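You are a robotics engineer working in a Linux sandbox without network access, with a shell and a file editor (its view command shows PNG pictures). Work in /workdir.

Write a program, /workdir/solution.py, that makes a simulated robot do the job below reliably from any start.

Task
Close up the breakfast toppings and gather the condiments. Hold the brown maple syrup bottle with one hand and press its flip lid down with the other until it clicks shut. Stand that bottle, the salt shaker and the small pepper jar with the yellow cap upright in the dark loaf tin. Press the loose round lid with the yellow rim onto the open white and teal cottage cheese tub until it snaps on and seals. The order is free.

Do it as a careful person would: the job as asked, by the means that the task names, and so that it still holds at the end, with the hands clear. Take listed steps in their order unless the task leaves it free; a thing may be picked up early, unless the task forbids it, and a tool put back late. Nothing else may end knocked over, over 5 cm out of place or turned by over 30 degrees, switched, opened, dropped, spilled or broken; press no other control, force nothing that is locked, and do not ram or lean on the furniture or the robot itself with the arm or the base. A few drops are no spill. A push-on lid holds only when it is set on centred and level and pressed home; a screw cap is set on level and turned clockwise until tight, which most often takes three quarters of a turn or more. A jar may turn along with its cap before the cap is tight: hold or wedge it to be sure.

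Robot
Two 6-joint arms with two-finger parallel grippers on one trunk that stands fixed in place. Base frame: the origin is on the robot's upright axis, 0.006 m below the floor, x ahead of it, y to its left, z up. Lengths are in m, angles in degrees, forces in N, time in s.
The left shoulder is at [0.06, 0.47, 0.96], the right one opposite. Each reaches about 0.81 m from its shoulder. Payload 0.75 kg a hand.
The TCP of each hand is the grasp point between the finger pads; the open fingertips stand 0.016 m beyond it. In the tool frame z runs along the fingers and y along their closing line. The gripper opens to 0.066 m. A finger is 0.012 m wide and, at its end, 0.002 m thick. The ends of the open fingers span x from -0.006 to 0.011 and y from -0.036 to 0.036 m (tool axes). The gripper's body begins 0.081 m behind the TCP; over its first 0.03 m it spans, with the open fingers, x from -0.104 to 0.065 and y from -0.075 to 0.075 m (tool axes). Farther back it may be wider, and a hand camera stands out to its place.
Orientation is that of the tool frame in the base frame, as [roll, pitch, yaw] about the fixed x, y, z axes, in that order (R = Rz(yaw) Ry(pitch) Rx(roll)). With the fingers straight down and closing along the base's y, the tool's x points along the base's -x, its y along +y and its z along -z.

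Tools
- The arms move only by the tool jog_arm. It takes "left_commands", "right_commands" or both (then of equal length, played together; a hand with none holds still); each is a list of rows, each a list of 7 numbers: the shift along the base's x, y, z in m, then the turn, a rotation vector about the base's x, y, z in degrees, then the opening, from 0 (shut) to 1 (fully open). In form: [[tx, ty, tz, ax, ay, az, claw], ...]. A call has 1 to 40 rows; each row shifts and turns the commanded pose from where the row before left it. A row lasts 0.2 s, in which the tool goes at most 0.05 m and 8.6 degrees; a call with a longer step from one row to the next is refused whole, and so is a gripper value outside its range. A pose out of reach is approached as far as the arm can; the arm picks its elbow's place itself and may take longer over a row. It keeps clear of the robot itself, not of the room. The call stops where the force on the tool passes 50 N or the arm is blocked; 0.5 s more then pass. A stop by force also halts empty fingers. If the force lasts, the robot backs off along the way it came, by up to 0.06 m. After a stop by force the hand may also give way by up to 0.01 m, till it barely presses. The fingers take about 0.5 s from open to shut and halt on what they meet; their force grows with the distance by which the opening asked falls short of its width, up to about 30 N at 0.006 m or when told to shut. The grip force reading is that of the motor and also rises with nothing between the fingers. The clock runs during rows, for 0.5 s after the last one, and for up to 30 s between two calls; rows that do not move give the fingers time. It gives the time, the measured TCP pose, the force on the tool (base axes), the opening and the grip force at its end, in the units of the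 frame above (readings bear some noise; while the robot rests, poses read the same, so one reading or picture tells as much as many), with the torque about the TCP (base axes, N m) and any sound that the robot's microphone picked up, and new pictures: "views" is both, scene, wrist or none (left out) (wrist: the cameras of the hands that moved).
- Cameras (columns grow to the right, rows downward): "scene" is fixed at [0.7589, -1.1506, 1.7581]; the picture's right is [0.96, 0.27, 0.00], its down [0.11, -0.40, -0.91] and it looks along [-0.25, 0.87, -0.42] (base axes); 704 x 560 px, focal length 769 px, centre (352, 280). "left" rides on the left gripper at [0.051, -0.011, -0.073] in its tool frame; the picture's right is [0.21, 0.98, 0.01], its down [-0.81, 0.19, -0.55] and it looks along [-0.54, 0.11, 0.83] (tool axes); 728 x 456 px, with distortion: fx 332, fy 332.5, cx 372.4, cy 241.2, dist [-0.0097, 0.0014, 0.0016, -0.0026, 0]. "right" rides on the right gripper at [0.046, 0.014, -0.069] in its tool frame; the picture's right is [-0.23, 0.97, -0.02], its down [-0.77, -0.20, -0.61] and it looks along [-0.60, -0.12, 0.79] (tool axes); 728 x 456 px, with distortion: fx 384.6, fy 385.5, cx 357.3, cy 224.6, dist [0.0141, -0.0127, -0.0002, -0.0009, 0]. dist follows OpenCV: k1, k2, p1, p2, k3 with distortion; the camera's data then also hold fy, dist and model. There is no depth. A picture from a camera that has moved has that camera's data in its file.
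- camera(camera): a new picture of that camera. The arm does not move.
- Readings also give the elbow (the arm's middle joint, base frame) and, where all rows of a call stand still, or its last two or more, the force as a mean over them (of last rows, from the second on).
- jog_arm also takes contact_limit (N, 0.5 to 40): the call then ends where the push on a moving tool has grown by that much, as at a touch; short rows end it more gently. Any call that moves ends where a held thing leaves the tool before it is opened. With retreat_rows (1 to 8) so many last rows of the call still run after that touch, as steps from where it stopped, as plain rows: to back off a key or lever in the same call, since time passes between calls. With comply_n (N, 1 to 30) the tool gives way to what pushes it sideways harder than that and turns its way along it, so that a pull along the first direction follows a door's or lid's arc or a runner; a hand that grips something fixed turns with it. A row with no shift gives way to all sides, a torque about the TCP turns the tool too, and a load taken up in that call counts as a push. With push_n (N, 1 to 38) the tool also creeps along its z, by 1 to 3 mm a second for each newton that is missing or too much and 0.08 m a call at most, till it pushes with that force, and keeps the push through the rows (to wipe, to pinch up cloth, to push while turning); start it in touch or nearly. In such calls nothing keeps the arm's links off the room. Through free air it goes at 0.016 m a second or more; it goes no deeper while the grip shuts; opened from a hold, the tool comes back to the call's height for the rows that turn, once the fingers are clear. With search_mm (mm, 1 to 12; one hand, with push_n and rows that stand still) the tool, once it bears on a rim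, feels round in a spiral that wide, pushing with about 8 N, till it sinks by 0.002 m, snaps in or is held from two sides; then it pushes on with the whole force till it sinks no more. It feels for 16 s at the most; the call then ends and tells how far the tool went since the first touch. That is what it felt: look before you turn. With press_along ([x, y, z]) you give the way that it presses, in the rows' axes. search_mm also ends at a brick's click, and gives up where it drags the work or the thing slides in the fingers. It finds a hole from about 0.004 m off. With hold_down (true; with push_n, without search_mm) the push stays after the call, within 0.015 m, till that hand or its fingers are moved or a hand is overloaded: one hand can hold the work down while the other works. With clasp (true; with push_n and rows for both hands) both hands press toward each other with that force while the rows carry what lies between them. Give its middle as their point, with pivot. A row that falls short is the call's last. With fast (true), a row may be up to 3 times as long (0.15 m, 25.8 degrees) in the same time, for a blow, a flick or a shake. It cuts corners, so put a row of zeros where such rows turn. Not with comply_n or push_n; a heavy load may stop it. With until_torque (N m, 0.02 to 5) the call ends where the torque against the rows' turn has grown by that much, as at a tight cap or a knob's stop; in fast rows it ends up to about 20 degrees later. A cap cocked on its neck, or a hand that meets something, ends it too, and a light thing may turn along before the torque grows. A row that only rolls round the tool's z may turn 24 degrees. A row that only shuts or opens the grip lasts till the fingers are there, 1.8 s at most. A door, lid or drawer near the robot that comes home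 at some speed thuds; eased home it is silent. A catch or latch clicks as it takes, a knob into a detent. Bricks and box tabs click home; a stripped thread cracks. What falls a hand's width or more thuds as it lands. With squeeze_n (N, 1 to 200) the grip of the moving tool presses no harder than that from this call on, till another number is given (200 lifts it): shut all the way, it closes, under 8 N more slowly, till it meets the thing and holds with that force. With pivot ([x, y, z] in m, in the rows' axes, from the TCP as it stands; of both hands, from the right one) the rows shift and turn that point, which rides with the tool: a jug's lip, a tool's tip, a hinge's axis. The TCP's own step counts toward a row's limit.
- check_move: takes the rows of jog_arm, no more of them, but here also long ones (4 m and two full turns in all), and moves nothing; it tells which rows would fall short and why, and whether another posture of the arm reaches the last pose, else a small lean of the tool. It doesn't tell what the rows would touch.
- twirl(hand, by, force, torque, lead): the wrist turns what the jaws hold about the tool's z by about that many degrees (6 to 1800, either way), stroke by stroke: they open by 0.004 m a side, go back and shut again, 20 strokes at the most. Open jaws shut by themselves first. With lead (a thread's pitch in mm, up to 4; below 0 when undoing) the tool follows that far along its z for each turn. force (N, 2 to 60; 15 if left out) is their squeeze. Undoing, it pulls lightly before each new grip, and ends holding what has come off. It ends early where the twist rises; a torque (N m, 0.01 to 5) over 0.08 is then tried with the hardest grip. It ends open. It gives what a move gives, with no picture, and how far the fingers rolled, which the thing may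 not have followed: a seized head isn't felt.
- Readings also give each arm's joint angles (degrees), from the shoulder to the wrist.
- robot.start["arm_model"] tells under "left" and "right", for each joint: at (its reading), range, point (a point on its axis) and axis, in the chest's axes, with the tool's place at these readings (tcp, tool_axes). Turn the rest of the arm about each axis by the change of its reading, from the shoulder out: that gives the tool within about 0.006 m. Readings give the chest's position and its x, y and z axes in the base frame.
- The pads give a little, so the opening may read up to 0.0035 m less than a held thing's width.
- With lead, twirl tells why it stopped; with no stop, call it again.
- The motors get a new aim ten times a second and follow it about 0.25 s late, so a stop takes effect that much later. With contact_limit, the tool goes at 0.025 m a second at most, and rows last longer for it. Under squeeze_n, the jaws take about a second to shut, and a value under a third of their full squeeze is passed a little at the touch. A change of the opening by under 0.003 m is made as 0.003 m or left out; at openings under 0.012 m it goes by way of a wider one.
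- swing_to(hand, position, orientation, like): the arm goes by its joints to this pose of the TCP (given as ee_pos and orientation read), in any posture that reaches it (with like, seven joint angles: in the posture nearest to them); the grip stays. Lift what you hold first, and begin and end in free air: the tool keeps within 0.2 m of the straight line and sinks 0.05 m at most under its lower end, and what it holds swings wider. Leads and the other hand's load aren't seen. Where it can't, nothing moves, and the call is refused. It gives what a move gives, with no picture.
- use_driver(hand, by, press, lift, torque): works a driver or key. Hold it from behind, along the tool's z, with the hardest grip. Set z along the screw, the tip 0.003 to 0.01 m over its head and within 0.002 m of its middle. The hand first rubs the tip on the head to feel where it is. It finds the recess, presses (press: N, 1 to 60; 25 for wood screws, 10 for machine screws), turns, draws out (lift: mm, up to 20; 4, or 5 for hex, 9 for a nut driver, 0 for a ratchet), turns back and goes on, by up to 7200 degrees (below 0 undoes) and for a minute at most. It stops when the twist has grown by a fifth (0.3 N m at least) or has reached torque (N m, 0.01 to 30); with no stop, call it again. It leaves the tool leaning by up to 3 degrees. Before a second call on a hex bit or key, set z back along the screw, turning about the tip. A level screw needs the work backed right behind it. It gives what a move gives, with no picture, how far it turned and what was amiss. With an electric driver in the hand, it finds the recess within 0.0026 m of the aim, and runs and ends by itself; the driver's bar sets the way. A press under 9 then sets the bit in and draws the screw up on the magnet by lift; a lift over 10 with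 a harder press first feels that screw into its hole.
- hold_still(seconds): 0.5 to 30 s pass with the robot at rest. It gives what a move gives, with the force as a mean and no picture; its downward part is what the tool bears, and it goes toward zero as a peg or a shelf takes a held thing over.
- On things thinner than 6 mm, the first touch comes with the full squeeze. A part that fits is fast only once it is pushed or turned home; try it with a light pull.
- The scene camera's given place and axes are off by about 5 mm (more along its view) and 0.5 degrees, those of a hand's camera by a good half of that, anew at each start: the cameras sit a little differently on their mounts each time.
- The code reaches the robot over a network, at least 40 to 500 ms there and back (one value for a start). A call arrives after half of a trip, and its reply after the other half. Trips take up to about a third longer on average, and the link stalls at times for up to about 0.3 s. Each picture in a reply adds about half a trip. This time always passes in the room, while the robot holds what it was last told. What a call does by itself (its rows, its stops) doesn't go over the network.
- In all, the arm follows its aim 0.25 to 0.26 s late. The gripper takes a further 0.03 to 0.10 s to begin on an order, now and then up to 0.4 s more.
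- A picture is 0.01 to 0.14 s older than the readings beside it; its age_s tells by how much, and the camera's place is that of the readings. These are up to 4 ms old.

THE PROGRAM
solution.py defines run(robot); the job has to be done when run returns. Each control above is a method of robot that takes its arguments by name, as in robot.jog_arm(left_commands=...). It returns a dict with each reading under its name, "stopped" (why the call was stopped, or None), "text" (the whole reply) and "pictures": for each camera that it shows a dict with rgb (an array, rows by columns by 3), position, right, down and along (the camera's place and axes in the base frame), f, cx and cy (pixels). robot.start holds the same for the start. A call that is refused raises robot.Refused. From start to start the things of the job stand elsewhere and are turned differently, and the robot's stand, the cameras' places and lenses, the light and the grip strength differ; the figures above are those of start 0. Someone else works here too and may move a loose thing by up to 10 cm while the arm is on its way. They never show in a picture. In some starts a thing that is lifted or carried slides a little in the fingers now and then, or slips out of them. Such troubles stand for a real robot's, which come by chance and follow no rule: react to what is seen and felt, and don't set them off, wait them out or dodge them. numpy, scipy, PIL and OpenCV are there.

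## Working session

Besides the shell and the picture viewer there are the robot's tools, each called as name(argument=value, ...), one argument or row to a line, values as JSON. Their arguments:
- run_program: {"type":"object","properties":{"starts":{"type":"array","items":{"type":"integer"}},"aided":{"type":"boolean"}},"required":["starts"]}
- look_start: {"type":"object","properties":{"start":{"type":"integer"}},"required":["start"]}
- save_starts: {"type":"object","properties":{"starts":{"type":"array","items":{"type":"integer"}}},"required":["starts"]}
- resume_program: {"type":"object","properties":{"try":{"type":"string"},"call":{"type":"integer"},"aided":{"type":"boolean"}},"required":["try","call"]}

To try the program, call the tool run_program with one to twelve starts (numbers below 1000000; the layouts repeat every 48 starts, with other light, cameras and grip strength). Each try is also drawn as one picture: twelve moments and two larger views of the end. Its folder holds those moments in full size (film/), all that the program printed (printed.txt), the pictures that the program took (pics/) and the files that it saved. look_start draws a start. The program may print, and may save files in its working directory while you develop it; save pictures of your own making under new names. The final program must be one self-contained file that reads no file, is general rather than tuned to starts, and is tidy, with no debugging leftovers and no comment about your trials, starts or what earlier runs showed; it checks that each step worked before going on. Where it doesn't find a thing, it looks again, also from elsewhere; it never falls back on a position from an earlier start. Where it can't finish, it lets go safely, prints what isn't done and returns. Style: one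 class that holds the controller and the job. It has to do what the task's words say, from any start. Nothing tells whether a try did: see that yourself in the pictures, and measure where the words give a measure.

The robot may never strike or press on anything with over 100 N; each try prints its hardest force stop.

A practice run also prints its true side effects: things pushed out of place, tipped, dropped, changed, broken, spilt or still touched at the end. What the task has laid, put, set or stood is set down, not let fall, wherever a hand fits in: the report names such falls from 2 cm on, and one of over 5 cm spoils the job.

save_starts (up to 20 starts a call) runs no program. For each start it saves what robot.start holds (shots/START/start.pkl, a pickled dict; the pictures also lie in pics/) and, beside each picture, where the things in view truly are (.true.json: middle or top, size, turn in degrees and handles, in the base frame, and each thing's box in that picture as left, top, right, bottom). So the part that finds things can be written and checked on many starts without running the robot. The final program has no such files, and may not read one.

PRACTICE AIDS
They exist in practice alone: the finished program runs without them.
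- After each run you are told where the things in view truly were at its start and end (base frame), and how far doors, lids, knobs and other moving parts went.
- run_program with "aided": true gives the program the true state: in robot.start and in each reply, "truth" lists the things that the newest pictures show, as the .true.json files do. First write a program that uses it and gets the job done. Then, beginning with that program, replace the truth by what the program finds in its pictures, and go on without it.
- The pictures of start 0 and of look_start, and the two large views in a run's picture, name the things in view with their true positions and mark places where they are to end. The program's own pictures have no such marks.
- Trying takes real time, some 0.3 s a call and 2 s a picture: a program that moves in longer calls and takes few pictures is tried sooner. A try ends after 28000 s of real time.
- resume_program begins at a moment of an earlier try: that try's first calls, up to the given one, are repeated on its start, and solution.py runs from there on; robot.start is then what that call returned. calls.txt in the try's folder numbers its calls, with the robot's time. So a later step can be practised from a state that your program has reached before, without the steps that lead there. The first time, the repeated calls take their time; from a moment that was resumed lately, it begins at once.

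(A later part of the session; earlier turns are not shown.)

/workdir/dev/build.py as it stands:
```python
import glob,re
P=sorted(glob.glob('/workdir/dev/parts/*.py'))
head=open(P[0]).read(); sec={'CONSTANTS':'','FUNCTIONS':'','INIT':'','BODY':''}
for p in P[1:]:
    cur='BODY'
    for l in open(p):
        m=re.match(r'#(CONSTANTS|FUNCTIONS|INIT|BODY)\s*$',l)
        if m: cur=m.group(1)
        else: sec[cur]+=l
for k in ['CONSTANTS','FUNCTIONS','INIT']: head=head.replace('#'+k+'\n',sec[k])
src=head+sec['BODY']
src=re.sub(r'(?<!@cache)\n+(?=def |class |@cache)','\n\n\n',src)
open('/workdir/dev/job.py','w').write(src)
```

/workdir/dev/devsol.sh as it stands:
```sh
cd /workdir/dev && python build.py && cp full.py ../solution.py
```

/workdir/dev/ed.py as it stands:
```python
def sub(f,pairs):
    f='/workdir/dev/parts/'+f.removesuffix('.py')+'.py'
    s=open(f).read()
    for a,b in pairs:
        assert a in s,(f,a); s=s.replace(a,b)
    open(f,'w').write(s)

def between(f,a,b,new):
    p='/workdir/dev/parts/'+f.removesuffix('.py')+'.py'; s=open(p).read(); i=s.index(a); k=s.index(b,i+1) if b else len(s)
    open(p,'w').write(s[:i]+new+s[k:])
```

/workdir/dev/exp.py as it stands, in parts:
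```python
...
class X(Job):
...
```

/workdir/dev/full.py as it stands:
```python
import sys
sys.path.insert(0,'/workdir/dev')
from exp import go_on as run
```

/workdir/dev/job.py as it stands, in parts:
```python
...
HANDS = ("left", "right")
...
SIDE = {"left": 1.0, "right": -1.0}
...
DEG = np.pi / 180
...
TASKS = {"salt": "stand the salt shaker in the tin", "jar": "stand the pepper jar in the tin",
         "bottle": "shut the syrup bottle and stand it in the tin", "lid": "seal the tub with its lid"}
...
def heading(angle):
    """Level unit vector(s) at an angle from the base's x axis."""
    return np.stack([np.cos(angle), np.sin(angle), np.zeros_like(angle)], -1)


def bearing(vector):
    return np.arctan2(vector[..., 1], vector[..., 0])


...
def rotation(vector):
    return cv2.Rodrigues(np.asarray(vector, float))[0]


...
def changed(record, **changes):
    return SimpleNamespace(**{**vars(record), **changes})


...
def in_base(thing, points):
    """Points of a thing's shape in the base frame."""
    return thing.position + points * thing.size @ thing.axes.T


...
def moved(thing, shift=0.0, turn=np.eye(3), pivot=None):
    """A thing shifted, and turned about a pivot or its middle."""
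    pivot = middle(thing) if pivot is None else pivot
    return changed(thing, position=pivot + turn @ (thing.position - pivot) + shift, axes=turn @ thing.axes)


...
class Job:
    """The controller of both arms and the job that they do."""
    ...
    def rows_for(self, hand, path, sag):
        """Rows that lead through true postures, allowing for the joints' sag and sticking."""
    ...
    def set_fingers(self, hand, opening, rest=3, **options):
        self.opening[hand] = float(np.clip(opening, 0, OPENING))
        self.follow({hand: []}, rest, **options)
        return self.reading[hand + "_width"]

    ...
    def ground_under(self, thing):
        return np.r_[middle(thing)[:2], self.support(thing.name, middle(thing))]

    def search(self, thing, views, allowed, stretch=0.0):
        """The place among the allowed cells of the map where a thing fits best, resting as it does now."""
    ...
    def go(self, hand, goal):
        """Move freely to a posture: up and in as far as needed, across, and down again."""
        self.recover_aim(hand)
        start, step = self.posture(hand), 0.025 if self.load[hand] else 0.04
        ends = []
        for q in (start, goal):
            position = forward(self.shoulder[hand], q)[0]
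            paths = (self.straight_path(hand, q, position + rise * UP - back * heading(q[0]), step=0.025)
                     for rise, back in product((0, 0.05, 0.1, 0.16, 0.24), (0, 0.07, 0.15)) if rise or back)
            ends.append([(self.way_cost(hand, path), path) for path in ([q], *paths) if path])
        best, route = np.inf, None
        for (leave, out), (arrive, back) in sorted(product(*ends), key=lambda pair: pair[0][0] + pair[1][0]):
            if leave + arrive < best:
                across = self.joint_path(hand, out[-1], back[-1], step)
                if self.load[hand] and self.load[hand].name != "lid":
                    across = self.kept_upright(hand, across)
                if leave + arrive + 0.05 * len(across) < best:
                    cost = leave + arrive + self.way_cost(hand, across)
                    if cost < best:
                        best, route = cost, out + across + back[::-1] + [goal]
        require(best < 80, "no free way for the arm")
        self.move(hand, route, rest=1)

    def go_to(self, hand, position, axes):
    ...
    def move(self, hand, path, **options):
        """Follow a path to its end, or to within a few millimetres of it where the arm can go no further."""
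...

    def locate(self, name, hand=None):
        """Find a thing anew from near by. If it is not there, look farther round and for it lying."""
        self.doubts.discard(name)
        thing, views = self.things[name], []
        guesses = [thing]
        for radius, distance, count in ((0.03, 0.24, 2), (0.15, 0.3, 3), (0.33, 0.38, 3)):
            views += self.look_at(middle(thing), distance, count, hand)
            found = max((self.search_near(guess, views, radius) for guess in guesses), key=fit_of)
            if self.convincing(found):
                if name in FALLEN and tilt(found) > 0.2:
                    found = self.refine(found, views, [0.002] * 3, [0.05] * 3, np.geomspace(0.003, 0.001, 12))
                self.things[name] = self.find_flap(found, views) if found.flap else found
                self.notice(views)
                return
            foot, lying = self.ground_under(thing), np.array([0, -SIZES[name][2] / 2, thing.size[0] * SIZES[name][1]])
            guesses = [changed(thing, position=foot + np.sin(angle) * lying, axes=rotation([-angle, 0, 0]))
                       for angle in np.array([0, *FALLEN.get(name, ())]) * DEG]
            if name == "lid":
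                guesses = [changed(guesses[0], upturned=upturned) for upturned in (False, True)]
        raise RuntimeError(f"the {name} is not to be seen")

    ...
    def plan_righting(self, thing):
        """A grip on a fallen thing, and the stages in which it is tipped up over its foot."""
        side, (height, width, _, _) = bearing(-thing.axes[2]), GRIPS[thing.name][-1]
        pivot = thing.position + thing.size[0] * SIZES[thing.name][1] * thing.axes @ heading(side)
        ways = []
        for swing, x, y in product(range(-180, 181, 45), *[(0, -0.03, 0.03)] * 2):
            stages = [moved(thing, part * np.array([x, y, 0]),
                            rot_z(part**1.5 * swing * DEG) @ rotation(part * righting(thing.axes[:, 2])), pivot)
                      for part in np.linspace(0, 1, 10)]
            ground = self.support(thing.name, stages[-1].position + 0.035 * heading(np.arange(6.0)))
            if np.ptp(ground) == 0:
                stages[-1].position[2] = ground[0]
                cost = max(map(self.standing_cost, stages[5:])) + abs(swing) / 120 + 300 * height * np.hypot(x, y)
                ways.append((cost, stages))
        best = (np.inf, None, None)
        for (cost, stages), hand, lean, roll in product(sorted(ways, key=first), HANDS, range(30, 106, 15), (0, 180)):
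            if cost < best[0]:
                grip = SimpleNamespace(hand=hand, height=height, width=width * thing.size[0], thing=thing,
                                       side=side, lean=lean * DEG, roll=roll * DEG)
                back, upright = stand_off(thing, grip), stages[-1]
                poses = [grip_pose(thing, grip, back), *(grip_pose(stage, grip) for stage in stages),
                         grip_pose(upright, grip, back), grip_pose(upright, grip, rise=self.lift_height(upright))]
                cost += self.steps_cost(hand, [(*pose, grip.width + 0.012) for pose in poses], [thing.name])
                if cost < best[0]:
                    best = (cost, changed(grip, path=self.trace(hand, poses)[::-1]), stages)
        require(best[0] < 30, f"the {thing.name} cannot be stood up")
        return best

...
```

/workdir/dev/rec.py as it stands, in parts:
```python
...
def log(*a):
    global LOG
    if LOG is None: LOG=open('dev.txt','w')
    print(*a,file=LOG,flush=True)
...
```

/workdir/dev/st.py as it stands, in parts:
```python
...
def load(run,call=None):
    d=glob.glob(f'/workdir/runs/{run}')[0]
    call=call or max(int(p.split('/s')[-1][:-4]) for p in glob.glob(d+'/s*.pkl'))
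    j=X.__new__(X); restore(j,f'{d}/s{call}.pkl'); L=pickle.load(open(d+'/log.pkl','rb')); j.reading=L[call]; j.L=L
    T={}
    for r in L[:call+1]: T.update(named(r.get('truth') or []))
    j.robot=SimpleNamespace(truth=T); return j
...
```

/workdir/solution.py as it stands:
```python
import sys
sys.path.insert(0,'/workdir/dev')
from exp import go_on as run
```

```bash
cd /workdir/dev && sed -n '64,76p;105,119p;141,155p;252,290p' ../runs/079_start1112/dev.txt | grep -v take_pictures | cut -c1-200; grep -l "left the tool" ../runs/0[4-7]*/printed.txt | wc -l; ls -d ../runs/0[4-7]*_start* | wc -l; grep -h "TRUE maple flavor bottle \[.*tilt \(8\|9\)[0-9]" ../runs/*/dev.txt | cut -c1-120 | head -30
```

```text
  #41 130.1 pick_up/grasp/go l40 [0.3521, 0.4889, 1.0444] F[0.8, 0.6, 5.5] w0.0657 0.0  
  #42 130.8 pick_up/grasp/go l1 [0.3516, 0.4885, 1.043] F[0.3, 0.0, 6.1] w0.0657 0.0  
CONFIRM jar [0.3781 0.4454 0.9219] yaw0 tilt0.0 fit0.69/0.69 s10.1 shift [ 1.7 -2.5  0. ]
  #44 133.1 pick_up/grasp/line l3 [0.3577, 0.4808, 1.0356] F[-0.4, 1.8, 5.7] w0.0657 0.1  
  #45 134.2 grasp/line/settle l3 [0.3567, 0.4794, 1.0333] F[-3.5, -0.6, 3.2] w0.0657 0.2  
  #46 136.2 pick_up/grasp/line l7 [0.3734, 0.4517, 1.0006] F[0.0, 2.1, 7.0] w0.0657 0.1  
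  #47 137.6 pick_up/grasp/set_fingers l3 [0.3735, 0.4517, 1.0005] F[2.0, 4.2, 7.5] w0.045 32.9  
  #48 139.4 attempt/carry/line l4 [0.3748, 0.4505, 1.0299] F[2.6, 0.0, -10.5] w0.0409 33.0  
      TRUE spice jar [0.378, 0.449, 0.987] by [ 2. -1.  9.] tilt 1 yaw 109.0 
  #49 142.3 carry/set_down/go l26 [0.4446, 0.4105, 1.1062] F[-1.0, -2.0, -1.7] w0.0 17.0 stopped in row 8 (left hand): the held thing left the tool; the commanded pose is now the measured one ['stoppe
      TRUE spice jar [0.343, 0.385, 0.947] by [-35. -64. -40.] tilt 90 yaw 115.0 
TROUBLE RuntimeError('a move fell short: stopped in row 8 (left hand): the held thing left the tool; the commanded pose is now the measured one')
STEP stand_up ['jar']
RIGHTING 1.0 l h0.072 l30 r0 c0.0 q[ 13.   8.  85. -26. 103. 120.] [0.3996 0.4277 0.9219]
  #72 247.1 pick_up/grasp/go l38 [0.2637, 0.3635, 0.9826] F[-0.1, -1.0, 6.2] w0.066 0.1  
CONFIRM jar [0.3909 0.4056 0.9474] yaw115 tilt90.7 fit0.54/0.69 s10.3 shift [-0.8 -0.5  0. ]
  #74 249.5 pick_up/grasp/line l4 [0.2735, 0.3475, 0.983] F[-2.5, 5.7, 0.6] w0.066 0.0  
  #75 250.6 grasp/line/settle l3 [0.2739, 0.3489, 0.9853] F[-0.1, 8.4, 0.3] w0.066 0.1  
  #76 253.0 pick_up/grasp/line l9 [0.3198, 0.373, 0.9545] F[-1.6, -1.3, 6.4] w0.066 0.0  
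  #77 254.2 grasp/line/settle l3 [0.3219, 0.3724, 0.9546] F[-1.3, -3.8, 4.5] w0.066 0.1  
  #78 255.5 pick_up/grasp/set_fingers l3 [0.3222, 0.3722, 0.9544] F[-0.3, -0.5, 5.2] w0.0453 32.7  
  #79 257.1 attempt/stand_up/line l5 [0.3297, 0.3759, 0.9721] F[-1.0, -1.8, -10.8] w0.0453 33.5  
      TRUE spice jar [0.35, 0.388, 0.961] by [ 7.  3. 14.] tilt 80 yaw 112.0 
  #80 259.5 attempt/stand_up/line l5 [0.3382, 0.3756, 0.986] F[-3.0, 3.4, -1.5] w0.0 23.0 stopped in row 5 (left hand): the held thing left the tool; the commanded pose is now the measured one ['stopp
      TRUE spice jar [0.353, 0.386, 0.947] by [  3.  -2. -14.] tilt 90 yaw 119.0 
TROUBLE RuntimeError('a move fell short: stopped in row 5 (left hand): the held thing left the tool; the commanded pose is now the measured one')
STEP stand_up ['jar']
RIGHTING 1.0 l h0.072 l30 r0 c0.0 q[ 13.   8.  84. -26. 102. 117.] [0.4101 0.4256 0.9219]
  #95 315.1 pick_up/grasp/go l40 [0.283, 0.3748, 0.9858] F[-0.6, -1.3, 7.0] w0.066 0.0  
  #96 315.9 pick_up/grasp/go l1 [0.2831, 0.3748, 0.9851] F[-0.4, -0.8, 6.7] w0.066 0.1  
CONFIRM jar [0.4035 0.4033 0.9449] yaw118 tilt89.9 fit0.61/0.69 s7.0 shift [ 0.1 -0.4  0. ]
  #98 318.5 pick_up/grasp/line l5 [0.2899, 0.3429, 0.984] F[-3.8, 9.5, 1.1] w0.066 0.0  
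      TRUE spice jar [0.368, 0.359, 0.947] by [ 12. -22.   0.] tilt 90 yaw -61.0 
  #99 320.8 pick_up/grasp/line l9 [0.3352, 0.3661, 0.9535] F[-1.1, -2.6, 6.4] w0.066 0.1  
      TRUE spice jar [0.401, 0.373, 0.947] by [33. 14.  0.] tilt 90 yaw -81.0 
  #100 322.0 grasp/line/settle l3 [0.3368, 0.3671, 0.9534] F[-0.8, -3.0, 5.8] w0.066 0.1  
  #101 323.6 pick_up/grasp/set_fingers l3 [0.3368, 0.3674, 0.9532] F[-1.6, -1.9, 5.8] w0.0 26.6  
      TRUE spice jar [0.437, 0.367, 0.947] by [36. -7.  0.] tilt 90 yaw -131.0 
TROUBLE RuntimeError('the fingers missed the jar')
STEP let_go ['left']
STEP shut_bottle []
PLAN bottle 4.6 l h0.169 l45 r0 c0.8 q[-45. -13. 109.   3.  40.  -4.] -> l h0.169 l45 r0 c0.7 q[-45.  22.  64. -34.  63.  52.] [ 0.3861 -0.011   0.9219]
  #161 488.0 pick_up/grasp/go l23 [0.3421, 0.1925, 1.1229] F[0.5, 0.8, 7.0] w0.066 0.0  
CONFIRM bottle [0.3702 0.1627 0.9219] yaw-133 tilt0.0 fit0.64/0.64 s7.8 shift [ 2.1 -1.8  0. ]
  #163 490.3 pick_up/grasp/line l3 [0.3511, 0.1833, 1.1171] F[-9.2, 7.4, -5.8] w0.0598 0.1  
  #164 491.8 pick_up/grasp/line l5 [0.3668, 0.168, 1.0964] F[-2.3, -0.1, 5.6] w0.0598 0.2  
  #165 493.2 pick_up/grasp/set_fingers l3 [0.3676, 0.1676, 1.0964] F[0.0, 1.9, 2.6] w0.0394 32.7  
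  #166 494.6 shut_bottle/carry/line l4 [0.3677, 0.1686, 1.1216] F[0.6, -2.4, -12.4] w0.0394 33.0  
      TRUE maple flavor bottle [0.368, 0.167, 1.038] by [-1.  1. 25.] tilt 1 yaw -133.0 
  #167 496.8 carry/set_down/go l19 [0.3677, 0.1686, 1.2148] F[-0.7, 1.3, -3.3] w0.0 22.7 stopped in row 5 (left hand): the held thing left the tool; the commanded pose is now the measured one ['stoppe
      TRUE maple flavor bottle [0.439, 0.259, 0.962] by [ 71.  92. -76.] tilt 90 yaw 140.0 
TROUBLE RuntimeError('a move fell short: stopped in row 5 (left hand): the held thing left the tool; the commanded pose is now the measured one')
STEP let_go ['left']
  #168 497.6 attempt/let_go/relax l1 [0.3672, 0.1689, 1.2148] F[2.2, -2.6, -4.4] w0.0 23.5  
  #169 498.8 attempt/let_go/set_fingers l3 [0.3673, 0.169, 1.2148] F[3.2, -3.3, -1.9] w0.0 22.9  
  #170 499.9 attempt/let_go/set_fingers l3 [0.3673, 0.169, 1.2148] F[2.9, -2.4, -1.3] w0.0 22.9  
  #171 501.1 attempt/let_go/set_fingers l3 [0.3673, 0.169, 1.2148] F[4.0, -3.6, -1.5] w0.0 23.0  
STEP let_go ['right']
  #172 501.9 attempt/let_go/relax r1 [0.2821, -0.458, 1.2347] F[-2.6, -1.5, -6.4] w0.066 0.1  
STATE at call 172 cpu 189
STEP locate ['bottle']
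  #173 505.3 locate/look_at/go l12 [0.2942, 0.2164, 1.1396] F[-7.5, 8.4, -8.2] w0.066 0.2  
  #175 513.4 locate/look_at/go l32 [0.4243, 0.2563, 1.1358] F[-14.7, 3.0, -5.8] w0.066 0.1  
  #177 518.8 locate/look_at/go l17 [0.2889, 0.2238, 1.2006] F[-7.5, 4.8, -8.2] w0.066 0.0  
  #179 523.7 locate/look_at/go l17 [0.4818, 0.2621, 1.1716] F[-22.7, 1.5, -13.1] w0.066 0.1  
  #181 530.8 locate/look_at/go l28 [0.2523, 0.0832, 1.1666] F[-3.9, 17.7, -12.6] w0.066 0.0  
  #183 563.9 locate/look_at/go l11 [0.2602, 0.2197, 1.2837] F[6.8, -7.4, 13.5] w0.066 0.0  
  #185 568.2 locate/look_at/go l14 [0.4032, 0.3236, 1.2564] F[-11.3, 0.0, -12.7] w0.066 0.1  
  #187 572.3 locate/look_at/go l18 [0.1684, 0.3285, 1.2736] F[0.5, -2.8, 9.0] w0.066 0.1  ["left hand out of reach, approached as far as the arm can: row 12 (row 12: the arm can't take that pose from 
TROUBLE RuntimeError('a move fell short: out of reach')
STEP let_go ['left']
8
125
      TRUE maple flavor bottle [0.374, 0.272, 0.948] by [  7. 112. -77.] tilt 90 yaw 0.0 
      TRUE maple flavor bottle [0.439, 0.259, 0.962] by [ 71.  92. -76.] tilt 90 yaw 140.0 
```

```bash
cd /workdir/dev && export OMP_NUM_THREADS=1 OPENBLAS_NUM_THREADS=1 && cat > /tmp/e.py <<'EOF'
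import pickle,glob,numpy as np
from job import *
np.set_printoptions(precision=1,suppress=True,linewidth=200)
rows=[]
for d in sorted(glob.glob('/workdir/runs/079*'))+sorted(glob.glob('/workdir/runs/067*')):
    L=pickle.load(open(d+'/log.pkl','rb'))
    for p in glob.glob(d+'/s*.pkl'):
        n=int(p.split('/s')[-1][:-4]); S=pickle.load(open(p,'rb'))
        for h in HANDS:
            q=np.delete(L[n][h+'_joint angles'],2)*DEG; q[[0,3,5]]*=-SIDE[h]
            rows.append((np.abs((S['aim'][h]-q)[3]),d[-4:],n,h,q/DEG,(S['aim'][h]-q-S['play'][h])/DEG))
rows.sort(key=lambda r:-r[0])
seen=set()
for r in rows[:60]:
    k=(r[1],r[3],round(r[0],2))
    if k not in seen: print(*r[1:]); seen.add(k)
print(np.percentile([r[0]/DEG for r in rows],[50,75,90,95,99]))
EOF
PYTHONPATH=.:$PYTHONPATH python /tmp/e.py | head -40
```

```text
1112 94 left [ 18.1 -68.6 133.4 -36.8  82.7 -43.2] [ 5.6 -0.5  0.7 -3.1  2.3  4.3]
1083 418 right [ 18.6  23.3  79.5  53.2  59.  135.3] [-0.2 -1.5  2.3  2.6 -2.5 -2.8]
1083 384 left [  0.6 -23.1  79.6  -0.  116.6  -0.6] [-1.9 -2.   4.5  2.6 -3.1 -1. ]
1102 42 right [ 24.8  43.8  52.1  47.2  59.7 143.8] [-0.3 -0.2 -0.   2.3 -0.6 -1.7]
1021 286 left [  3.3 -18.2  74.2  -5.2 119.3   3.5] [-1.4 -2.5  5.   2.3 -2.8  0.1]
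1082 21 left [ 48.3 -28.5  78.7  -1.7 112.9  51.8] [-3.5 -1.3  2.9  2.3 -1.7 -2.7]
1112 71 left [-15.4 -49.2 111.4  -7.9  85.3 -51.8] [ 2.5 -0.2  1.2 -2.2 -1.1  1.3]
1072 103 left [ -20.1    9.9  104.8  -58.5   45.5 -126.9] [-0.2 -0.6  0.5 -2.2 -1.1  2.6]
1061 44 left [ -16.2   29.2   66.2  -35.7   60.5 -149.2] [ 0.3 -0.9  0.8 -2.2 -1.6  1.5]
1053 91 left [ -74.4    7.9  145.1  134.1   50.3 -159.8] [-0.6  0.2 -1.1 -2.1  0.3  0.9]
1069 21 left [ 47.5 -28.8  80.6  -1.4 111.7  51.2] [-2.7 -1.   1.3  2.1 -0.7 -1.7]
1114 244 left [ -0.5 -23.2  78.4   4.1 115.   -1.6] [-1.4 -1.2  1.1  2.   0.5 -0.9]
1083 351 left [  1.9 -22.5  75.2  -1.9 119.4  -0. ] [-1.6 -1.5  3.9  2.  -2.7 -0.6]
1102 21 left [ 47.5 -29.3  80.9  -1.4 112.   51.6] [-2.9 -0.6  0.8  2.  -1.  -2.4]
1109 21 left [ 47.9 -28.5  79.1  -1.2 112.5  51.6] [-3.3 -1.2  2.   2.  -1.1 -2.6]
1082 214 left [  1.4 -22.3  75.5  -4.4 117.9  -3.5] [-0.8 -1.6  3.4  1.9 -1.7 -0.1]
1114 122 left [  1.  -23.6  78.    3.2 114.4   0.9] [-2.5 -0.2  1.6  1.9 -0.5 -2.1]
1021 195 left [  2.4 -22.5  76.4  -4.3 115.6   0.8] [-1.4 -1.5  2.8  1.9 -0.9 -0.8]
1069 87 right [ -1.4 -23.5  78.7  -1.2 113.1  -0.2] [ 2.4 -0.6  2.1 -1.9 -1.4  1.8]
1072 21 left [ 46.8 -28.8  80.5  -1.2 111.9  50.7] [-2.4 -1.8  3.   1.9 -2.1 -1.7]
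1105 129 left [ -18.5   15.4   82.   -58.4   62.  -120.1] [ 0.2 -1.1  0.8 -1.9 -0.9  1.8]
1110 310 left [-50.8 -34.   95.9  14.   90.2  43. ] [-1.9 -0.9  1.8  1.8 -1.3 -1.7]
1093 21 left [ 47.  -28.5  79.3  -1.5 112.6  50.7] [-2.  -1.6  2.3  1.8 -1.3 -1.2]
1061 21 left [ 46.8 -29.   79.6  -1.1 112.5  50.9] [-2.2 -1.   2.1  1.8 -1.5 -1.7]
[0.5 1.1 1.7 2.1 2.4]
```

```bash
cd /workdir/dev && cat > /tmp/e.py <<'EOF'
import glob,re
n=0;out=[]
for d in sorted(glob.glob('/workdir/runs/0[3-7]*/dev.txt')):
    T=[l for l in open(d)]
    name=None
    for i,l in enumerate(T):
        if l.startswith('PLAN '): name=l.split()[1]+' '+l.split()[4]
        if 'pick_up/grasp/set_fingers' in l:
            seq=[];
            for m in T[i:i+14]:
                if m.startswith('STEP') or 'release' in m: break
                w=re.search(r' w([\d.]+) ([\d.]+)',m)
                if w and m.startswith('  #'): seq.append((m.split()[2].split('/')[-1][:4],round(float(w.group(1))*1e3,1),re.search(r'row (\d+)',m).group(1) if 'left the' in m else ''))
            n+=1
            if max(abs(s[1]-seq[0][1]) for s in seq)>1.5: print(d.split('/')[-2],name,' '.join(f'{a}:{b}{"@"+c if c else ""}' for a,b,c in seq))
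print(n)
EOF
python /tmp/e.py | cut -c1-200
```

```text
035_start33 salt h0.068 set_:36.3 line:36.3 go:33.1 take:33.1 line:33.1 sett:33.1 line:33.1 sett:33.1
039_start13 bottle h0.169 set_:34.0 line:0.0@4
053_start26 bottle h0.169 set_:33.8 line:0.0@4
057_start24 jar h0.072 set_:44.1 line:39.9 go:39.5 take:39.5 line:39.5 sett:39.5 sett:39.5 sett:39.5
057_start39 salt h0.068 set_:36.8 line:36.8 go:33.6 take:33.6
058_start9 bottle h0.1 set_:47.2 line:44.3 go:41.0 take:41.0 line:41.0 sett:41.0 line:41.0 sett:41.0
060_start5 salt h0.068 set_:35.7 line:35.7 go:34.0 take:34.0 line:34.0 line:33.8 sett:33.8
062_start28 jar h0.072 set_:44.4 line:42.6 go:42.6 take:42.6 line:42.6 line:42.6 sett:42.6 line:42.6
062_start28 bottle h0.169 set_:38.7 line:36.3 go:36.6 take:36.6 line:36.6 line:36.6 sett:36.6 line:36.6
062_start38 salt h0.068 set_:34.4 line:34.4 go:31.7 take:31.7 line:31.7 sett:31.7 line:31.7 sett:31.7
063_start1001 salt h0.068 set_:37.0 line:37.0 go:0.0@7
063_start1001 salt h0.068 set_:37.0 line:37.0 go:34.0 take:34.0 line:34.0 sett:34.0 line:34.0 sett:34.0
063_start1001 jar h0.072 set_:43.5 line:39.4 go:39.4 take:39.4 line:39.4 sett:39.4 sett:39.4 line:39.4
063_start1003 jar h0.072 set_:39.0 line:36.1 go:35.9 take:35.9 line:35.9 line:35.9 sett:35.9 sett:35.9
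064_start1015 salt h0.068 set_:39.4 line:39.4 go:0.0@5
064_start1032 salt h0.068 set_:37.4 line:37.4 go:0.0@4
064_start1032 jar h0.072 set_:43.3 line:43.3 go:0.0@7
067_start1074 salt h0.068 set_:36.0 line:36.0 go:0.0@6
067_start1074 jar h0.072 set_:39.6 line:39.6 go:0.0@5
079_start1104 salt h0.068 set_:37.2 line:37.2 go:34.1 take:34.1 line:34.1 sett:34.1 sett:34.1 sett:34.1
079_start1105 jar h0.072 set_:42.3 line:38.4 go:38.4 take:38.4 line:38.4 line:38.4 sett:38.4 sett:38.4
079_start1107 salt h0.068 set_:37.1 line:37.1 go:33.8 take:33.8 line:33.8 line:33.8 line:33.8
079_start1110 bottle h0.169 set_:39.0 line:39.0 go:0.0@6
079_start1112 jar h0.072 set_:45.0 line:40.9 go:0.0@8
079_start1112 jar h0.072 set_:45.3 line:45.3 line:0.0@5
079_start1112 bottle h0.169 set_:39.4 line:39.4 go:0.0@5
079_start1114 jar h0.072 set_:43.4 line:39.5 go:38.5 take:38.5 line:38.5 sett:38.5 line:38.5 sett:38.5
403
```

```bash
cd /workdir/dev && cat > /tmp/e.py <<'EOF'
from ed import *
between('50_plan','            foot, lying = self.ground_under(thing)','        raise RuntimeError(f"the {name} is not to be seen")','''            guesses = self.resting_poses(thing)
''')
sub('50_plan',[('''    def locate(self, name, hand=None):
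''','''    def resting_poses(self, thing):
        """The ways in which a thing may have come to rest: upright, upturned, or fallen to either side."""
        upright = changed(thing, position=self.ground_under(thing), axes=np.eye(3), upturned=False)
        if thing.name == "lid":
            return [upright, changed(upright, upturned=True)]
        length, width, height = thing.size * SIZES[thing.name]
        sides = {length: heading(0.0), width: heading(90 * DEG)}
        return [upright] + [moved(upright, np.sin(angle * DEG) * (half * UP - height / 2 * side),
                                  rotation(angle * DEG * np.cross(UP, side)), upright.position)
                            for angle in FALLEN.get(thing.name, ()) for half, side in sides.items()]

    def locate(self, name, hand=None):
'''),
('''        """Move freely to a posture: up and in as far as needed, across, and down again."""
''','''        """Move freely to a posture: up and in as far as needed, across, and down again.

        The last stretch is a move of its own, so that the arm's sag is measured near the goal.
        """
'''),
('''        self.move(hand, route, rest=1)
''','''        for stretch in filter(None, (route[:-4], route[-4:])):
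            self.move(hand, stretch, rest=1)
''')])
sub('60_carry',[('''        side, (height, width, _, _) = bearing(-thing.axes[2]), GRIPS[thing.name][-1]
        pivot = thing.position + thing.size[0] * SIZES[thing.name][1] * thing.axes @ heading(side)
''','''        side = bearing(-thing.axes[2])
        height, width, _, _ = GRIPS[thing.name][0 if abs(np.cos(side)) > 0.8 else -1]
        pivot = in_base(thing, SIZES[thing.name] * heading(side))
''')])
EOF
PYTHONPATH=.:$PYTHONPATH python /tmp/e.py && sh devsol.sh && echo /workdir/runs/079_start1110/s74.pkl > resume.txt
```

```text
(no output)
```

resume_program(
  try="079_start1110",
  call=74,
  aided=true,
)

```text
start 1110: the program ran to its end; ended at 975 s after 292 calls; force stops 0; side effects: none; picture: runs/080_start1110/film.png
truly, at the start (base frame, m): maple flavor bottle middle [0.372, 0.163, 0.998], turned -84.0 degrees; maple flavor bottle flip lid middle [0.404, 0.167, 1.103], turned to 115.8 degrees (shut 0.0, open 150.0); spice jar middle [0.461, -0.031, 0.963], turned 51.0 degrees; salt shaker middle [0.446, 0.223, 0.953], turned -54.0 degrees; dairy tub middle [0.586, -0.138, 0.968], turned -178.0 degrees; flour ramekin middle [0.484, -0.484, 0.934], turned -72.0 degrees; pastry blender middle [0.476, -0.721, 0.925], turned -92.0 degrees; rolling pin middle [0.536, 0.695, 0.938], turned -81.0 degrees; lid middle [0.444, -0.179, 0.915], turned -93.0 degrees; cereal bowl middle [0.637, -0.35, 0.945], turned -95.0 degrees; teaspoon middle [0.604, -0.587, 0.917], turned -5.0 degrees
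truly, at the end (base frame, m): maple flavor bottle middle [0.617, 0.251, 1.002], turned -48.0 degrees; maple flavor bottle flip lid middle [0.616, 0.251, 1.094], turned to -0.0 degrees (shut 0.0, open 150.0); loaf tin top [0.602, 0.196, 0.914], turned -108.0 degrees; spice jar middle [0.602, 0.198, 0.967], turned 26.0 degrees; salt shaker middle [0.577, 0.129, 0.958], turned 3.0 degrees; dairy tub middle [0.583, -0.137, 0.968], turned -178.0 degrees; flour ramekin middle [0.484, -0.484, 0.934], turned -72.0 degrees; pastry blender middle [0.476, -0.721, 0.925], turned -92.0 degrees; rolling pin middle [0.536, 0.695, 0.938], turned -81.0 degrees
truly, parts that move: maple flavor bottle flip lid turns from 0 (shut) to 150 (open) degrees: 115.8 at the start, -0 to 116.2 on the way, -0 at the end; island middle drawer slides from 0 (shut) to 420 (open) mm: 0 at the start, 0 to 0 on the way, 0 at the end
All done.
```

```bash
cd /workdir/dev && grep "STEP\|TROUBLE\|PLAN\|LOCATED\|LOAD\|RIGHTING\|TRUE maple flavor bottle \[" ../runs/080_start1110/dev.txt | cut -c1-170 | head -30; echo /workdir/runs/079_start1112/s172.pkl > resume.txt
```

```text
STEP <lambda> []
STEP locate ['bottle']
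LOCATED bottle [0.3709 0.185  0.9462] yaw-1 tilt90.2 fit0.66/0.66 s3.6 shift [-13.8  45.9  38.4]
STEP stand_up ['bottle']
RIGHTING 1.7 l h0.1 l60 r0 c0.0 q[ -74.   29.   70.   54.  108. -112.] [0.3725 0.1586 0.9078]
      TRUE maple flavor bottle [0.38, 0.266, 0.964] by [ 5. -6. 16.] tilt 80 yaw -61.0 
      TRUE maple flavor bottle [0.384, 0.252, 0.976] by [  4. -14.  12.] tilt 70 yaw -79.0 
      TRUE maple flavor bottle [0.391, 0.24, 0.989] by [  7. -12.  13.] tilt 60 yaw -90.0 
      TRUE maple flavor bottle [0.395, 0.224, 0.996] by [  4. -16.   7.] tilt 50 yaw -97.0 
      TRUE maple flavor bottle [0.396, 0.209, 1.004] by [  1. -15.   8.] tilt 40 yaw -104.0 
      TRUE maple flavor bottle [0.395, 0.195, 1.006] by [ -1. -14.   2.] tilt 30 yaw -110.0 
      TRUE maple flavor bottle [0.39, 0.178, 1.009] by [ -5. -17.   3.] tilt 20 yaw -117.0 
      TRUE maple flavor bottle [0.38, 0.17, 1.002] by [-10.  -8.  -7.] tilt 10 yaw -124.0 
      TRUE maple flavor bottle [0.372, 0.159, 1.001] by [ -8. -11.  -1.] tilt 1 yaw -131.0 
      TRUE maple flavor bottle [0.371, 0.158, 1.075] by [-1. -1. 74.] tilt 2 yaw -132.0 
      TRUE maple flavor bottle [0.37, 0.158, 1.031] by [ -1.   0. -44.] tilt 0 yaw -132.0 
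LOAD bottle same vs true [-0.6  1.2 -1.4] 1 0
      TRUE maple flavor bottle [0.373, 0.157, 1.025] by [ 3. -1. -6.] tilt 1 yaw -132.0 
      TRUE maple flavor bottle [0.372, 0.158, 1.01] by [ -1.   1. -15.] tilt 1 yaw -132.0 
      TRUE maple flavor bottle [0.373, 0.157, 0.998] by [  1.  -1. -12.] tilt 0 yaw -132.0 
LOCATED bottle [0.3738 0.157  0.9078] yaw-131 tilt0.0 fit0.65/0.66 s2.9 shift [ 1.3 -1.5  0. ]
STEP shut_bottle []
PLAN bottle 4.3 l h0.169 l30 r0 c0.4 q[-47.  -3.  95.   3.  59.  -7.] -> l h0.169 l30 r0 c1.1 q[-51.  30.  47. -19.  79.  39.] [ 0.375  -0.0147  0.9078]
      TRUE maple flavor bottle [0.372, 0.159, 1.027] by [ 0.  1. 29.] tilt 0 yaw -132.0 
      TRUE maple flavor bottle [0.381, 0.024, 1.031] by [   9. -135.    4.] tilt 1 yaw -174.0 
      TRUE maple flavor bottle [0.372, 0.002, 1.023] by [ -9. -22.  -8.] tilt 1 yaw 176.0 
LOAD bottle same vs true [ 1.4 -1.2 -0.1] 0 1
      TRUE maple flavor bottle [0.372, -0.014, 1.008] by [  0. -16. -15.] tilt 1 yaw 176.0 
      TRUE maple flavor bottle [0.375, -0.014, 1.009] by [3. 0. 1.] tilt 0 yaw 177.0 
      TRUE maple flavor bottle [0.373, -0.013, 0.998] by [ -2.   1. -11.] tilt 0 yaw 177.0 
```

resume_program(
  try="079_start1112",
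  call=172,
  aided=true,
)

```text
start 1112: the program ran to its end; ended at 1008 s after 231 calls; force stops 0; side effects: none; picture: runs/081_start1112/film.png
truly, at the start (base frame, m): maple flavor bottle middle [0.369, 0.166, 1.013], turned -133.0 degrees; maple flavor bottle flip lid middle [0.389, 0.147, 1.123], turned to 100.0 degrees (shut 0.0, open 150.0); spice jar middle [0.376, 0.45, 0.978], turned 114.0 degrees; salt shaker middle [0.438, -0.025, 0.974], turned -108.0 degrees; dairy tub middle [0.565, -0.093, 0.983], turned 158.0 degrees; lid middle [0.376, 0.45, 1.025], turned 114.0 degrees; flour ramekin middle [0.57, -0.512, 0.949], turned -94.0 degrees; rolling pin middle [0.391, 0.748, 0.952], turned -84.0 degrees; pastry blender middle [0.596, -0.713, 0.939], turned -84.0 degrees; lid middle [0.449, -0.142, 0.929], turned -81.0 degrees
truly, at the end (base frame, m): maple flavor bottle middle [0.602, 0.163, 1.017], turned -99.0 degrees; maple flavor bottle flip lid middle [0.602, 0.163, 1.111], turned to -0.0 degrees (shut 0.0, open 150.0); spice jar middle [0.652, 0.145, 0.982], turned 154.0 degrees; salt shaker middle [0.713, 0.122, 0.979], turned -128.0 degrees; dairy tub middle [0.565, -0.094, 0.983], turned 158.0 degrees; rolling pin middle [0.391, 0.748, 0.952], turned -84.0 degrees; flour ramekin middle [0.57, -0.512, 0.949], turned -94.0 degrees
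truly, parts that move: maple flavor bottle flip lid turns from 0 (shut) to 150 (open) degrees: 100 at the start, -0 to 100.2 on the way, -0 at the end; island middle drawer slides from 0 (shut) to 427 (open) mm: 0 at the start, 0 to 0 on the way, 0 at the end
All done.
```

```bash
cd /workdir/dev && cat >> exp.py <<'EOF'
if os.path.exists('/workdir/dev/drop_bottle'):
    import random
    del TASKS['lid']; DROPS=[]
    def _m(s,hand,path,**o):
        who=[f.name for f in traceback.extract_stack()]
        l=s.load[hand]
        if l and l.name=='bottle' and 'go' in who and 'carry' in who and len(path)>3 and bool(l.flap) not in DROPS:
            DROPS.append(bool(l.flap)); n=random.randint(4,8)
            rows=s.rows_for(hand,path[:n],None)
            for r in rows[-2:]: r[:]=r[:6]+[1.0]
            s.reading=s.robot.jog_arm(**{hand+'_commands':rows}); log('DROPPED')
            s.set_fingers(hand,0); raise RuntimeError('test drop')
        Job.move(s,hand,path,**o)
    X.move=_m
EOF
touch drop_bottle
```

```text
(no output)
```

run_program(
  starts=[1116,1117,1118,1119,1120,1121,1122,1123],
  aided=true,
)

```text
start 1116: the program ran to its end; ended at 1266 s after 373 calls; force stops 0; side effects: syrup bottle tipped; syrup bottle is still touched; syrup bottle was dropped, not set down; maple flavor bottle was let fall 7 cm into its place; picture: runs/082_start1116/film.png
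truly, at the start (base frame, m): maple flavor bottle middle [0.275, -0.017, 0.884], turned -113.0 degrees; maple flavor bottle flip lid middle [0.306, -0.03, 0.973], turned to 141.5 degrees (shut 0.0, open 150.0); loaf tin top [0.501, -0.001, 0.809], turned 97.0 degrees; spice jar middle [0.367, 0.167, 0.853], turned 16.0 degrees; salt shaker middle [0.276, -0.144, 0.846], turned 26.0 degrees; dairy tub middle [0.46, -0.202, 0.857], turned 152.0 degrees; lid middle [0.367, 0.167, 0.895], turned 16.0 degrees; lid middle [0.355, -0.245, 0.81], turned -47.0 degrees; loaf tin middle [0.501, -0.001, 0.838], turned 97.0 degrees; cereal bowl middle [0.583, -0.37, 0.836], turned -93.0 degrees; flour ramekin middle [0.301, -0.532, 0.827], turned -38.0 degrees
truly, at the end (base frame, m): maple flavor bottle middle [0.184, -0.026, 0.852], turned -76.0 degrees; maple flavor bottle flip lid middle [0.109, -0.046, 0.881], turned to -0.0 degrees (shut 0.0, open 150.0); spice jar middle [0.505, -0.014, 0.856], turned 52.0 degrees; salt shaker middle [0.501, 0.043, 0.85], turned -75.0 degrees; dairy tub middle [0.46, -0.202, 0.857], turned 152.0 degrees; lid middle [0.355, -0.245, 0.81], turned -47.0 degrees; lid middle [0.505, -0.014, 0.898], turned 52.0 degrees
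truly, parts that move: maple flavor bottle flip lid turns from 0 (shut) to 150 (open) degrees: 141.5 at the start, -0 to 141.5 on the way, -0 at the end; island middle drawer slides from 0 (shut) to 378 (open) mm: 0 at the start, 0 to 0 on the way, 0 at the end
Trouble: test drop
Trouble: the bottle is not to be seen
Trouble: the bottle is not to be seen
Trouble: the bottle is not to be seen
Trouble: the bottle is not to be seen
Trouble: the bottle is not to be seen
Trouble: the bottle is not to be seen
Trouble: the bottle is not to be seen
Trouble: the bottle is not to be seen
gave up (dev)

start 1117: the program ran to its end; ended at 599 s after 248 calls; force stops 0; side effects: none; picture: runs/082_start1117/film.png
truly, at the start (base frame, m): maple flavor bottle middle [0.294, 0.184, 0.869], turned 65.0 degrees; maple flavor bottle flip lid middle [0.263, 0.198, 0.956], turned to 142.1 degrees (shut 0.0, open 150.0); loaf tin top [0.487, 0.174, 0.796], turned -37.0 degrees; spice jar middle [0.393, 0.363, 0.838], turned 119.0 degrees; salt shaker middle [0.243, -0.048, 0.834], turned -157.0 degrees; dairy tub middle [0.42, -0.169, 0.843], turned 94.0 degrees; lid middle [0.393, 0.363, 0.879], turned 119.0 degrees; lid middle [0.305, -0.136, 0.796], turned -59.0 degrees; loaf tin middle [0.487, 0.174, 0.824], turned -37.0 degrees; cereal bowl middle [0.583, -0.201, 0.821], turned -68.0 degrees
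truly, at the end (base frame, m): maple flavor bottle middle [0.447, 0.206, 0.873], turned 26.0 degrees; maple flavor bottle flip lid middle [0.447, 0.206, 0.954], turned to -0.0 degrees (shut 0.0, open 150.0); loaf tin top [0.487, 0.174, 0.796], turned -37.0 degrees; spice jar middle [0.488, 0.174, 0.842], turned -179.0 degrees; salt shaker middle [0.536, 0.135, 0.837], turned -174.0 degrees; dairy tub middle [0.42, -0.169, 0.843], turned 94.0 degrees
truly, parts that move: maple flavor bottle flip lid turns from 0 (shut) to 150 (open) degrees: 142.1 at the start, -0 to 142.1 on the way, -0 at the end; island middle drawer slides from 0 (shut) to 370 (open) mm: 0 at the start, 0 to 0 on the way, 0 at the end
Trouble: test drop
Trouble: test drop
All done.

start 1118: the program ran to its end; ended at 656 s after 245 calls; force stops 0; side effects: none; picture: runs/082_start1118/film.png
truly, at the start (base frame, m): maple flavor bottle middle [0.416, 0.189, 0.871], turned -25.0 degrees; maple flavor bottle flip lid middle [0.429, 0.216, 0.961], turned to 125.7 degrees (shut 0.0, open 150.0); loaf tin top [0.57, 0.095, 0.798], turned 73.0 degrees; spice jar middle [0.303, 0.03, 0.841], turned -48.0 degrees; salt shaker middle [0.4, 0.393, 0.832], turned 0.0 degrees; dairy tub middle [0.486, -0.112, 0.845], turned 84.0 degrees; lid middle [0.303, 0.03, 0.882], turned -48.0 degrees; lid middle [0.341, -0.1, 0.799], turned -137.0 degrees; loaf tin middle [0.57, 0.095, 0.827], turned 73.0 degrees; flour ramekin middle [0.352, -0.38, 0.816], turned -43.0 degrees; cereal bowl middle [0.601, -0.193, 0.824], turned -88.0 degrees; biscuit ring middle [0.627, 0.471, 0.83], turned -67.0 degrees
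truly, at the end (base frame, m): maple flavor bottle middle [0.587, 0.144, 0.875], turned 129.0 degrees; maple flavor bottle flip lid middle [0.587, 0.144, 0.956], turned to -0.0 degrees (shut 0.0, open 150.0); loaf tin top [0.578, 0.092, 0.798], turned 69.0 degrees; spice jar middle [0.575, 0.092, 0.844], turned -118.0 degrees; salt shaker middle [0.567, 0.026, 0.836], turned 70.0 degrees; dairy tub middle [0.486, -0.112, 0.845], turned 84.0 degrees; flour ramekin middle [0.352, -0.38, 0.816], turned -43.0 degrees
truly, parts that move: maple flavor bottle flip lid turns from 0 (shut) to 150 (open) degrees: 125.7 at the start, -0 to 126.4 on the way, -0 at the end; island middle drawer slides from 0 (shut) to 369 (open) mm: 0 at the start, 0 to 0 on the way, 0 at the end
Trouble: test drop
Trouble: test drop
All done.

start 1119: the program ran to its end; ended at 542 s after 241 calls; force stops 1, the hardest at 50 N; side effects: none; picture: runs/082_start1119/film.png
truly, at the start (base frame, m): maple flavor bottle middle [0.42, -0.526, 1.012], turned -107.0 degrees; maple flavor bottle flip lid middle [0.454, -0.537, 1.116], turned to 128.4 degrees (shut 0.0, open 150.0); loaf tin top [0.617, -0.486, 0.927], turned -146.0 degrees; spice jar middle [0.347, -0.465, 0.977], turned -35.0 degrees; salt shaker middle [0.535, -0.211, 0.97], turned -109.0 degrees; dairy tub middle [0.582, -0.689, 0.981], turned -96.0 degrees; lid middle [0.347, -0.465, 1.024], turned -35.0 degrees; lid middle [0.361, -0.732, 0.928], turned -131.0 degrees; loaf tin middle [0.617, -0.486, 0.961], turned -146.0 degrees; rolling pin middle [0.526, 0.232, 0.952], turned -97.0 degrees
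truly, at the end (base frame, m): maple flavor bottle middle [0.571, -0.521, 1.016], turned -86.0 degrees; maple flavor bottle flip lid middle [0.57, -0.521, 1.11], turned to -0.0 degrees (shut 0.0, open 150.0); spice jar middle [0.627, -0.493, 0.981], turned -12.0 degrees; salt shaker middle [0.687, -0.453, 0.975], turned -176.0 degrees; dairy tub middle [0.582, -0.689, 0.981], turned -96.0 degrees; lid middle [0.361, -0.732, 0.928], turned -131.0 degrees; lid middle [0.627, -0.493, 1.028], turned -12.0 degrees; rolling pin middle [0.526, 0.232, 0.952], turned -97.0 degrees; loaf tin middle [0.617, -0.486, 0.961], turned -146.0 degrees
truly, parts that move: maple flavor bottle flip lid turns from 0 (shut) to 150 (open) degrees: 128.4 at the start, -0 to 128.9 on the way, -0 at the end; island middle drawer slides from 0 (shut) to 427 (open) mm: 0 at the start, 0 to 0 on the way, 0 at the end; island left drawer slides from 0 (shut) to 427 (open) mm: 0 at the start, 0 to 0 on the way, 0 at the end
Trouble: a move fell short: stopped in row 4 (right hand): the held thing left the tool; the commanded pose is now the measured one
Trouble: test drop
Trouble: a move fell short: stopped in row 3 (right hand): the force on the tool passed its limit at 50 N (the readings are from after the stop); the commanded pose is now the measured one
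Trouble: test drop
All done.

start 1120: the program ran to its end; ended at 546 s after 230 calls; force stops 0; side effects: none; picture: runs/082_start1120/film.png
truly, at the start (base frame, m): maple flavor bottle middle [0.318, -0.031, 0.874], turned 98.0 degrees; maple flavor bottle flip lid middle [0.286, -0.035, 0.963], turned to 132.8 degrees (shut 0.0, open 150.0); loaf tin top [0.522, 0.07, 0.801], turned 163.0 degrees; spice jar middle [0.311, 0.131, 0.844], turned -82.0 degrees; salt shaker middle [0.393, -0.021, 0.841], turned -9.0 degrees; dairy tub middle [0.578, -0.186, 0.848], turned -47.0 degrees; lid middle [0.311, 0.131, 0.885], turned -82.0 degrees; lid middle [0.419, -0.229, 0.802], turned -56.0 degrees; loaf tin middle [0.522, 0.07, 0.83], turned 163.0 degrees; rolling pin middle [0.326, 0.424, 0.822], turned -85.0 degrees
truly, at the end (base frame, m): maple flavor bottle middle [0.49, 0.09, 0.878], turned 44.0 degrees; maple flavor bottle flip lid middle [0.49, 0.09, 0.959], turned to -0.0 degrees (shut 0.0, open 150.0); spice jar middle [0.531, 0.066, 0.847], turned 42.0 degrees; salt shaker middle [0.569, 0.054, 0.844], turned 99.0 degrees; dairy tub middle [0.578, -0.186, 0.848], turned -47.0 degrees; rolling pin middle [0.326, 0.424, 0.822], turned -85.0 degrees
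truly, parts that move: maple flavor bottle flip lid turns from 0 (shut) to 150 (open) degrees: 132.8 at the start, -0 to 132.9 on the way, -0 at the end; island middle drawer slides from 0 (shut) to 369 (open) mm: 0 at the start, 0 to 0 on the way, 0 at the end; island left drawer slides from 0 (shut) to 369 (open) mm: 0 at the start, 0 to 0 on the way, 0 at the end
Trouble: test drop
All done.

start 1121: the program ran to its end; ended at 398 s after 163 calls; force stops 0; side effects: none; picture: runs/082_start1121/film.png
truly, at the start (base frame, m): maple flavor bottle middle [0.387, 0.144, 0.986], turned 76.0 degrees; maple flavor bottle flip lid middle [0.356, 0.152, 1.089], turned to 118.8 degrees (shut 0.0, open 150.0); spice jar middle [0.311, 0.062, 0.951], turned -38.0 degrees; salt shaker middle [0.287, 0.168, 0.946], turned 40.0 degrees; dairy tub middle [0.492, -0.013, 0.956], turned -167.0 degrees; flour ramekin middle [0.439, -0.491, 0.923], turned -109.0 degrees; rolling pin middle [0.317, 0.645, 0.929], turned -70.0 degrees; pastry blender middle [0.475, -0.742, 0.913], turned -86.0 degrees; teaspoon middle [0.609, -0.495, 0.907], turned -52.0 degrees; lid middle [0.394, -0.127, 0.904], turned -120.0 degrees; lid middle [0.311, 0.062, 0.998], turned -38.0 degrees
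truly, at the end (base frame, m): maple flavor bottle middle [0.551, 0.236, 0.99], turned 56.0 degrees; maple flavor bottle flip lid middle [0.551, 0.236, 1.081], turned to -0.0 degrees (shut 0.0, open 150.0); loaf tin top [0.606, 0.236, 0.904], turned -5.0 degrees; spice jar middle [0.608, 0.236, 0.955], turned -44.0 degrees; salt shaker middle [0.676, 0.228, 0.95], turned 32.0 degrees; dairy tub middle [0.492, -0.013, 0.956], turned -167.0 degrees; flour ramekin middle [0.439, -0.491, 0.923], turned -109.0 degrees; rolling pin middle [0.317, 0.645, 0.929], turned -70.0 degrees
truly, parts that move: maple flavor bottle flip lid turns from 0 (shut) to 150 (open) degrees: 118.8 at the start, -0 to 118.8 on the way, -0 at the end
Trouble: test drop
All done.

start 1122: the program ran to its end; ended at 815 s after 337 calls; force stops 0; side effects: salt tipped; spice tipped; salt on the floor; salt was dropped, not set down; picture: runs/082_start1122/film.png
truly, at the start (base frame, m): maple flavor bottle middle [0.38, 0.012, 0.909], turned -64.0 degrees; maple flavor bottle flip lid middle [0.407, 0.026, 1.004], turned to 121.6 degrees (shut 0.0, open 150.0); loaf tin top [0.595, 0.176, 0.833], turned -180.0 degrees; spice jar middle [0.399, 0.178, 0.877], turned -26.0 degrees; salt shaker middle [0.288, 0.022, 0.869], turned 100.0 degrees; dairy tub middle [0.549, -0.162, 0.882], turned 37.0 degrees; lid middle [0.399, 0.178, 0.92], turned -26.0 degrees; lid middle [0.367, -0.176, 0.834], turned -130.0 degrees; loaf tin middle [0.595, 0.176, 0.863], turned -180.0 degrees
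truly, at the end (base frame, m): maple flavor bottle middle [0.534, 0.172, 0.913], turned 100.0 degrees; maple flavor bottle flip lid middle [0.534, 0.172, 0.997], turned to -0.0 degrees (shut 0.0, open 150.0); spice jar middle [0.622, 0.171, 0.854], turned -114.0 degrees; dairy tub middle [0.549, -0.162, 0.882], turned 37.0 degrees; lid middle [0.367, -0.176, 0.834], turned -130.0 degrees; loaf tin middle [0.596, 0.176, 0.863], turned -179.0 degrees; lid middle [0.661, 0.154, 0.854], turned -114.0 degrees; cereal bowl middle [0.552, -0.33, 0.863], turned -129.0 degrees; rolling pin middle [0.37, 0.64, 0.858], turned -76.0 degrees
truly, parts that move: maple flavor bottle flip lid turns from 0 (shut) to 150 (open) degrees: 121.6 at the start, -0 to 121.6 on the way, -0 at the end; island middle drawer slides from 0 (shut) to 385 (open) mm: 0 at the start, 0 to 0 on the way, 0 at the end
Trouble: a move fell short: stopped in row 7 (left hand): the held thing left the tool; the commanded pose is now the measured one
Trouble: the salt cannot be stood up
Trouble: the salt cannot be stood up
Trouble: the salt cannot be stood up
Trouble: a move fell short: stopped in row 5 (left hand): the held thing left the tool; the commanded pose is now the measured one
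Trouble: the jar cannot be stood up
Trouble: the jar cannot be stood up
Trouble: the jar cannot be stood up
Trouble: test drop
gave up (dev)

start 1123: the program ran to its end; ended at 463 s after 172 calls; force stops 0; side effects: none; picture: runs/082_start1123/film.png
truly, at the start (base frame, m): maple flavor bottle middle [0.288, 0.079, 0.916], turned 139.0 degrees; maple flavor bottle flip lid middle [0.268, 0.056, 1.012], turned to 119.7 degrees (shut 0.0, open 150.0); spice jar middle [0.476, -0.037, 0.883], turned 154.0 degrees; salt shaker middle [0.433, 0.329, 0.875], turned -70.0 degrees; dairy tub middle [0.465, -0.25, 0.888], turned 84.0 degrees; lid middle [0.476, -0.037, 0.927], turned 154.0 degrees; lid middle [0.37, -0.149, 0.839], turned -108.0 degrees; flour ramekin middle [0.358, -0.428, 0.857], turned -115.0 degrees; loaf tin middle [0.601, 0.154, 0.869], turned -55.0 degrees
truly, at the end (base frame, m): maple flavor bottle middle [0.572, 0.213, 0.919], turned -132.0 degrees; maple flavor bottle flip lid middle [0.572, 0.213, 1.005], turned to -0.0 degrees (shut 0.0, open 150.0); loaf tin top [0.601, 0.154, 0.839], turned -55.0 degrees; spice jar middle [0.64, 0.102, 0.887], turned 179.0 degrees; salt shaker middle [0.604, 0.156, 0.879], turned -22.0 degrees; dairy tub middle [0.465, -0.25, 0.888], turned 84.0 degrees; flour ramekin middle [0.358, -0.428, 0.857], turned -115.0 degrees; rolling pin middle [0.315, 0.685, 0.863], turned -110.0 degrees; pastry blender middle [0.436, -0.647, 0.847], turned -88.0 degrees
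truly, parts that move: maple flavor bottle flip lid turns from 0 (shut) to 150 (open) degrees: 119.7 at the start, -0 to 119.7 on the way, -0 at the end
Trouble: something was moved
Trouble: test drop
All done.
```

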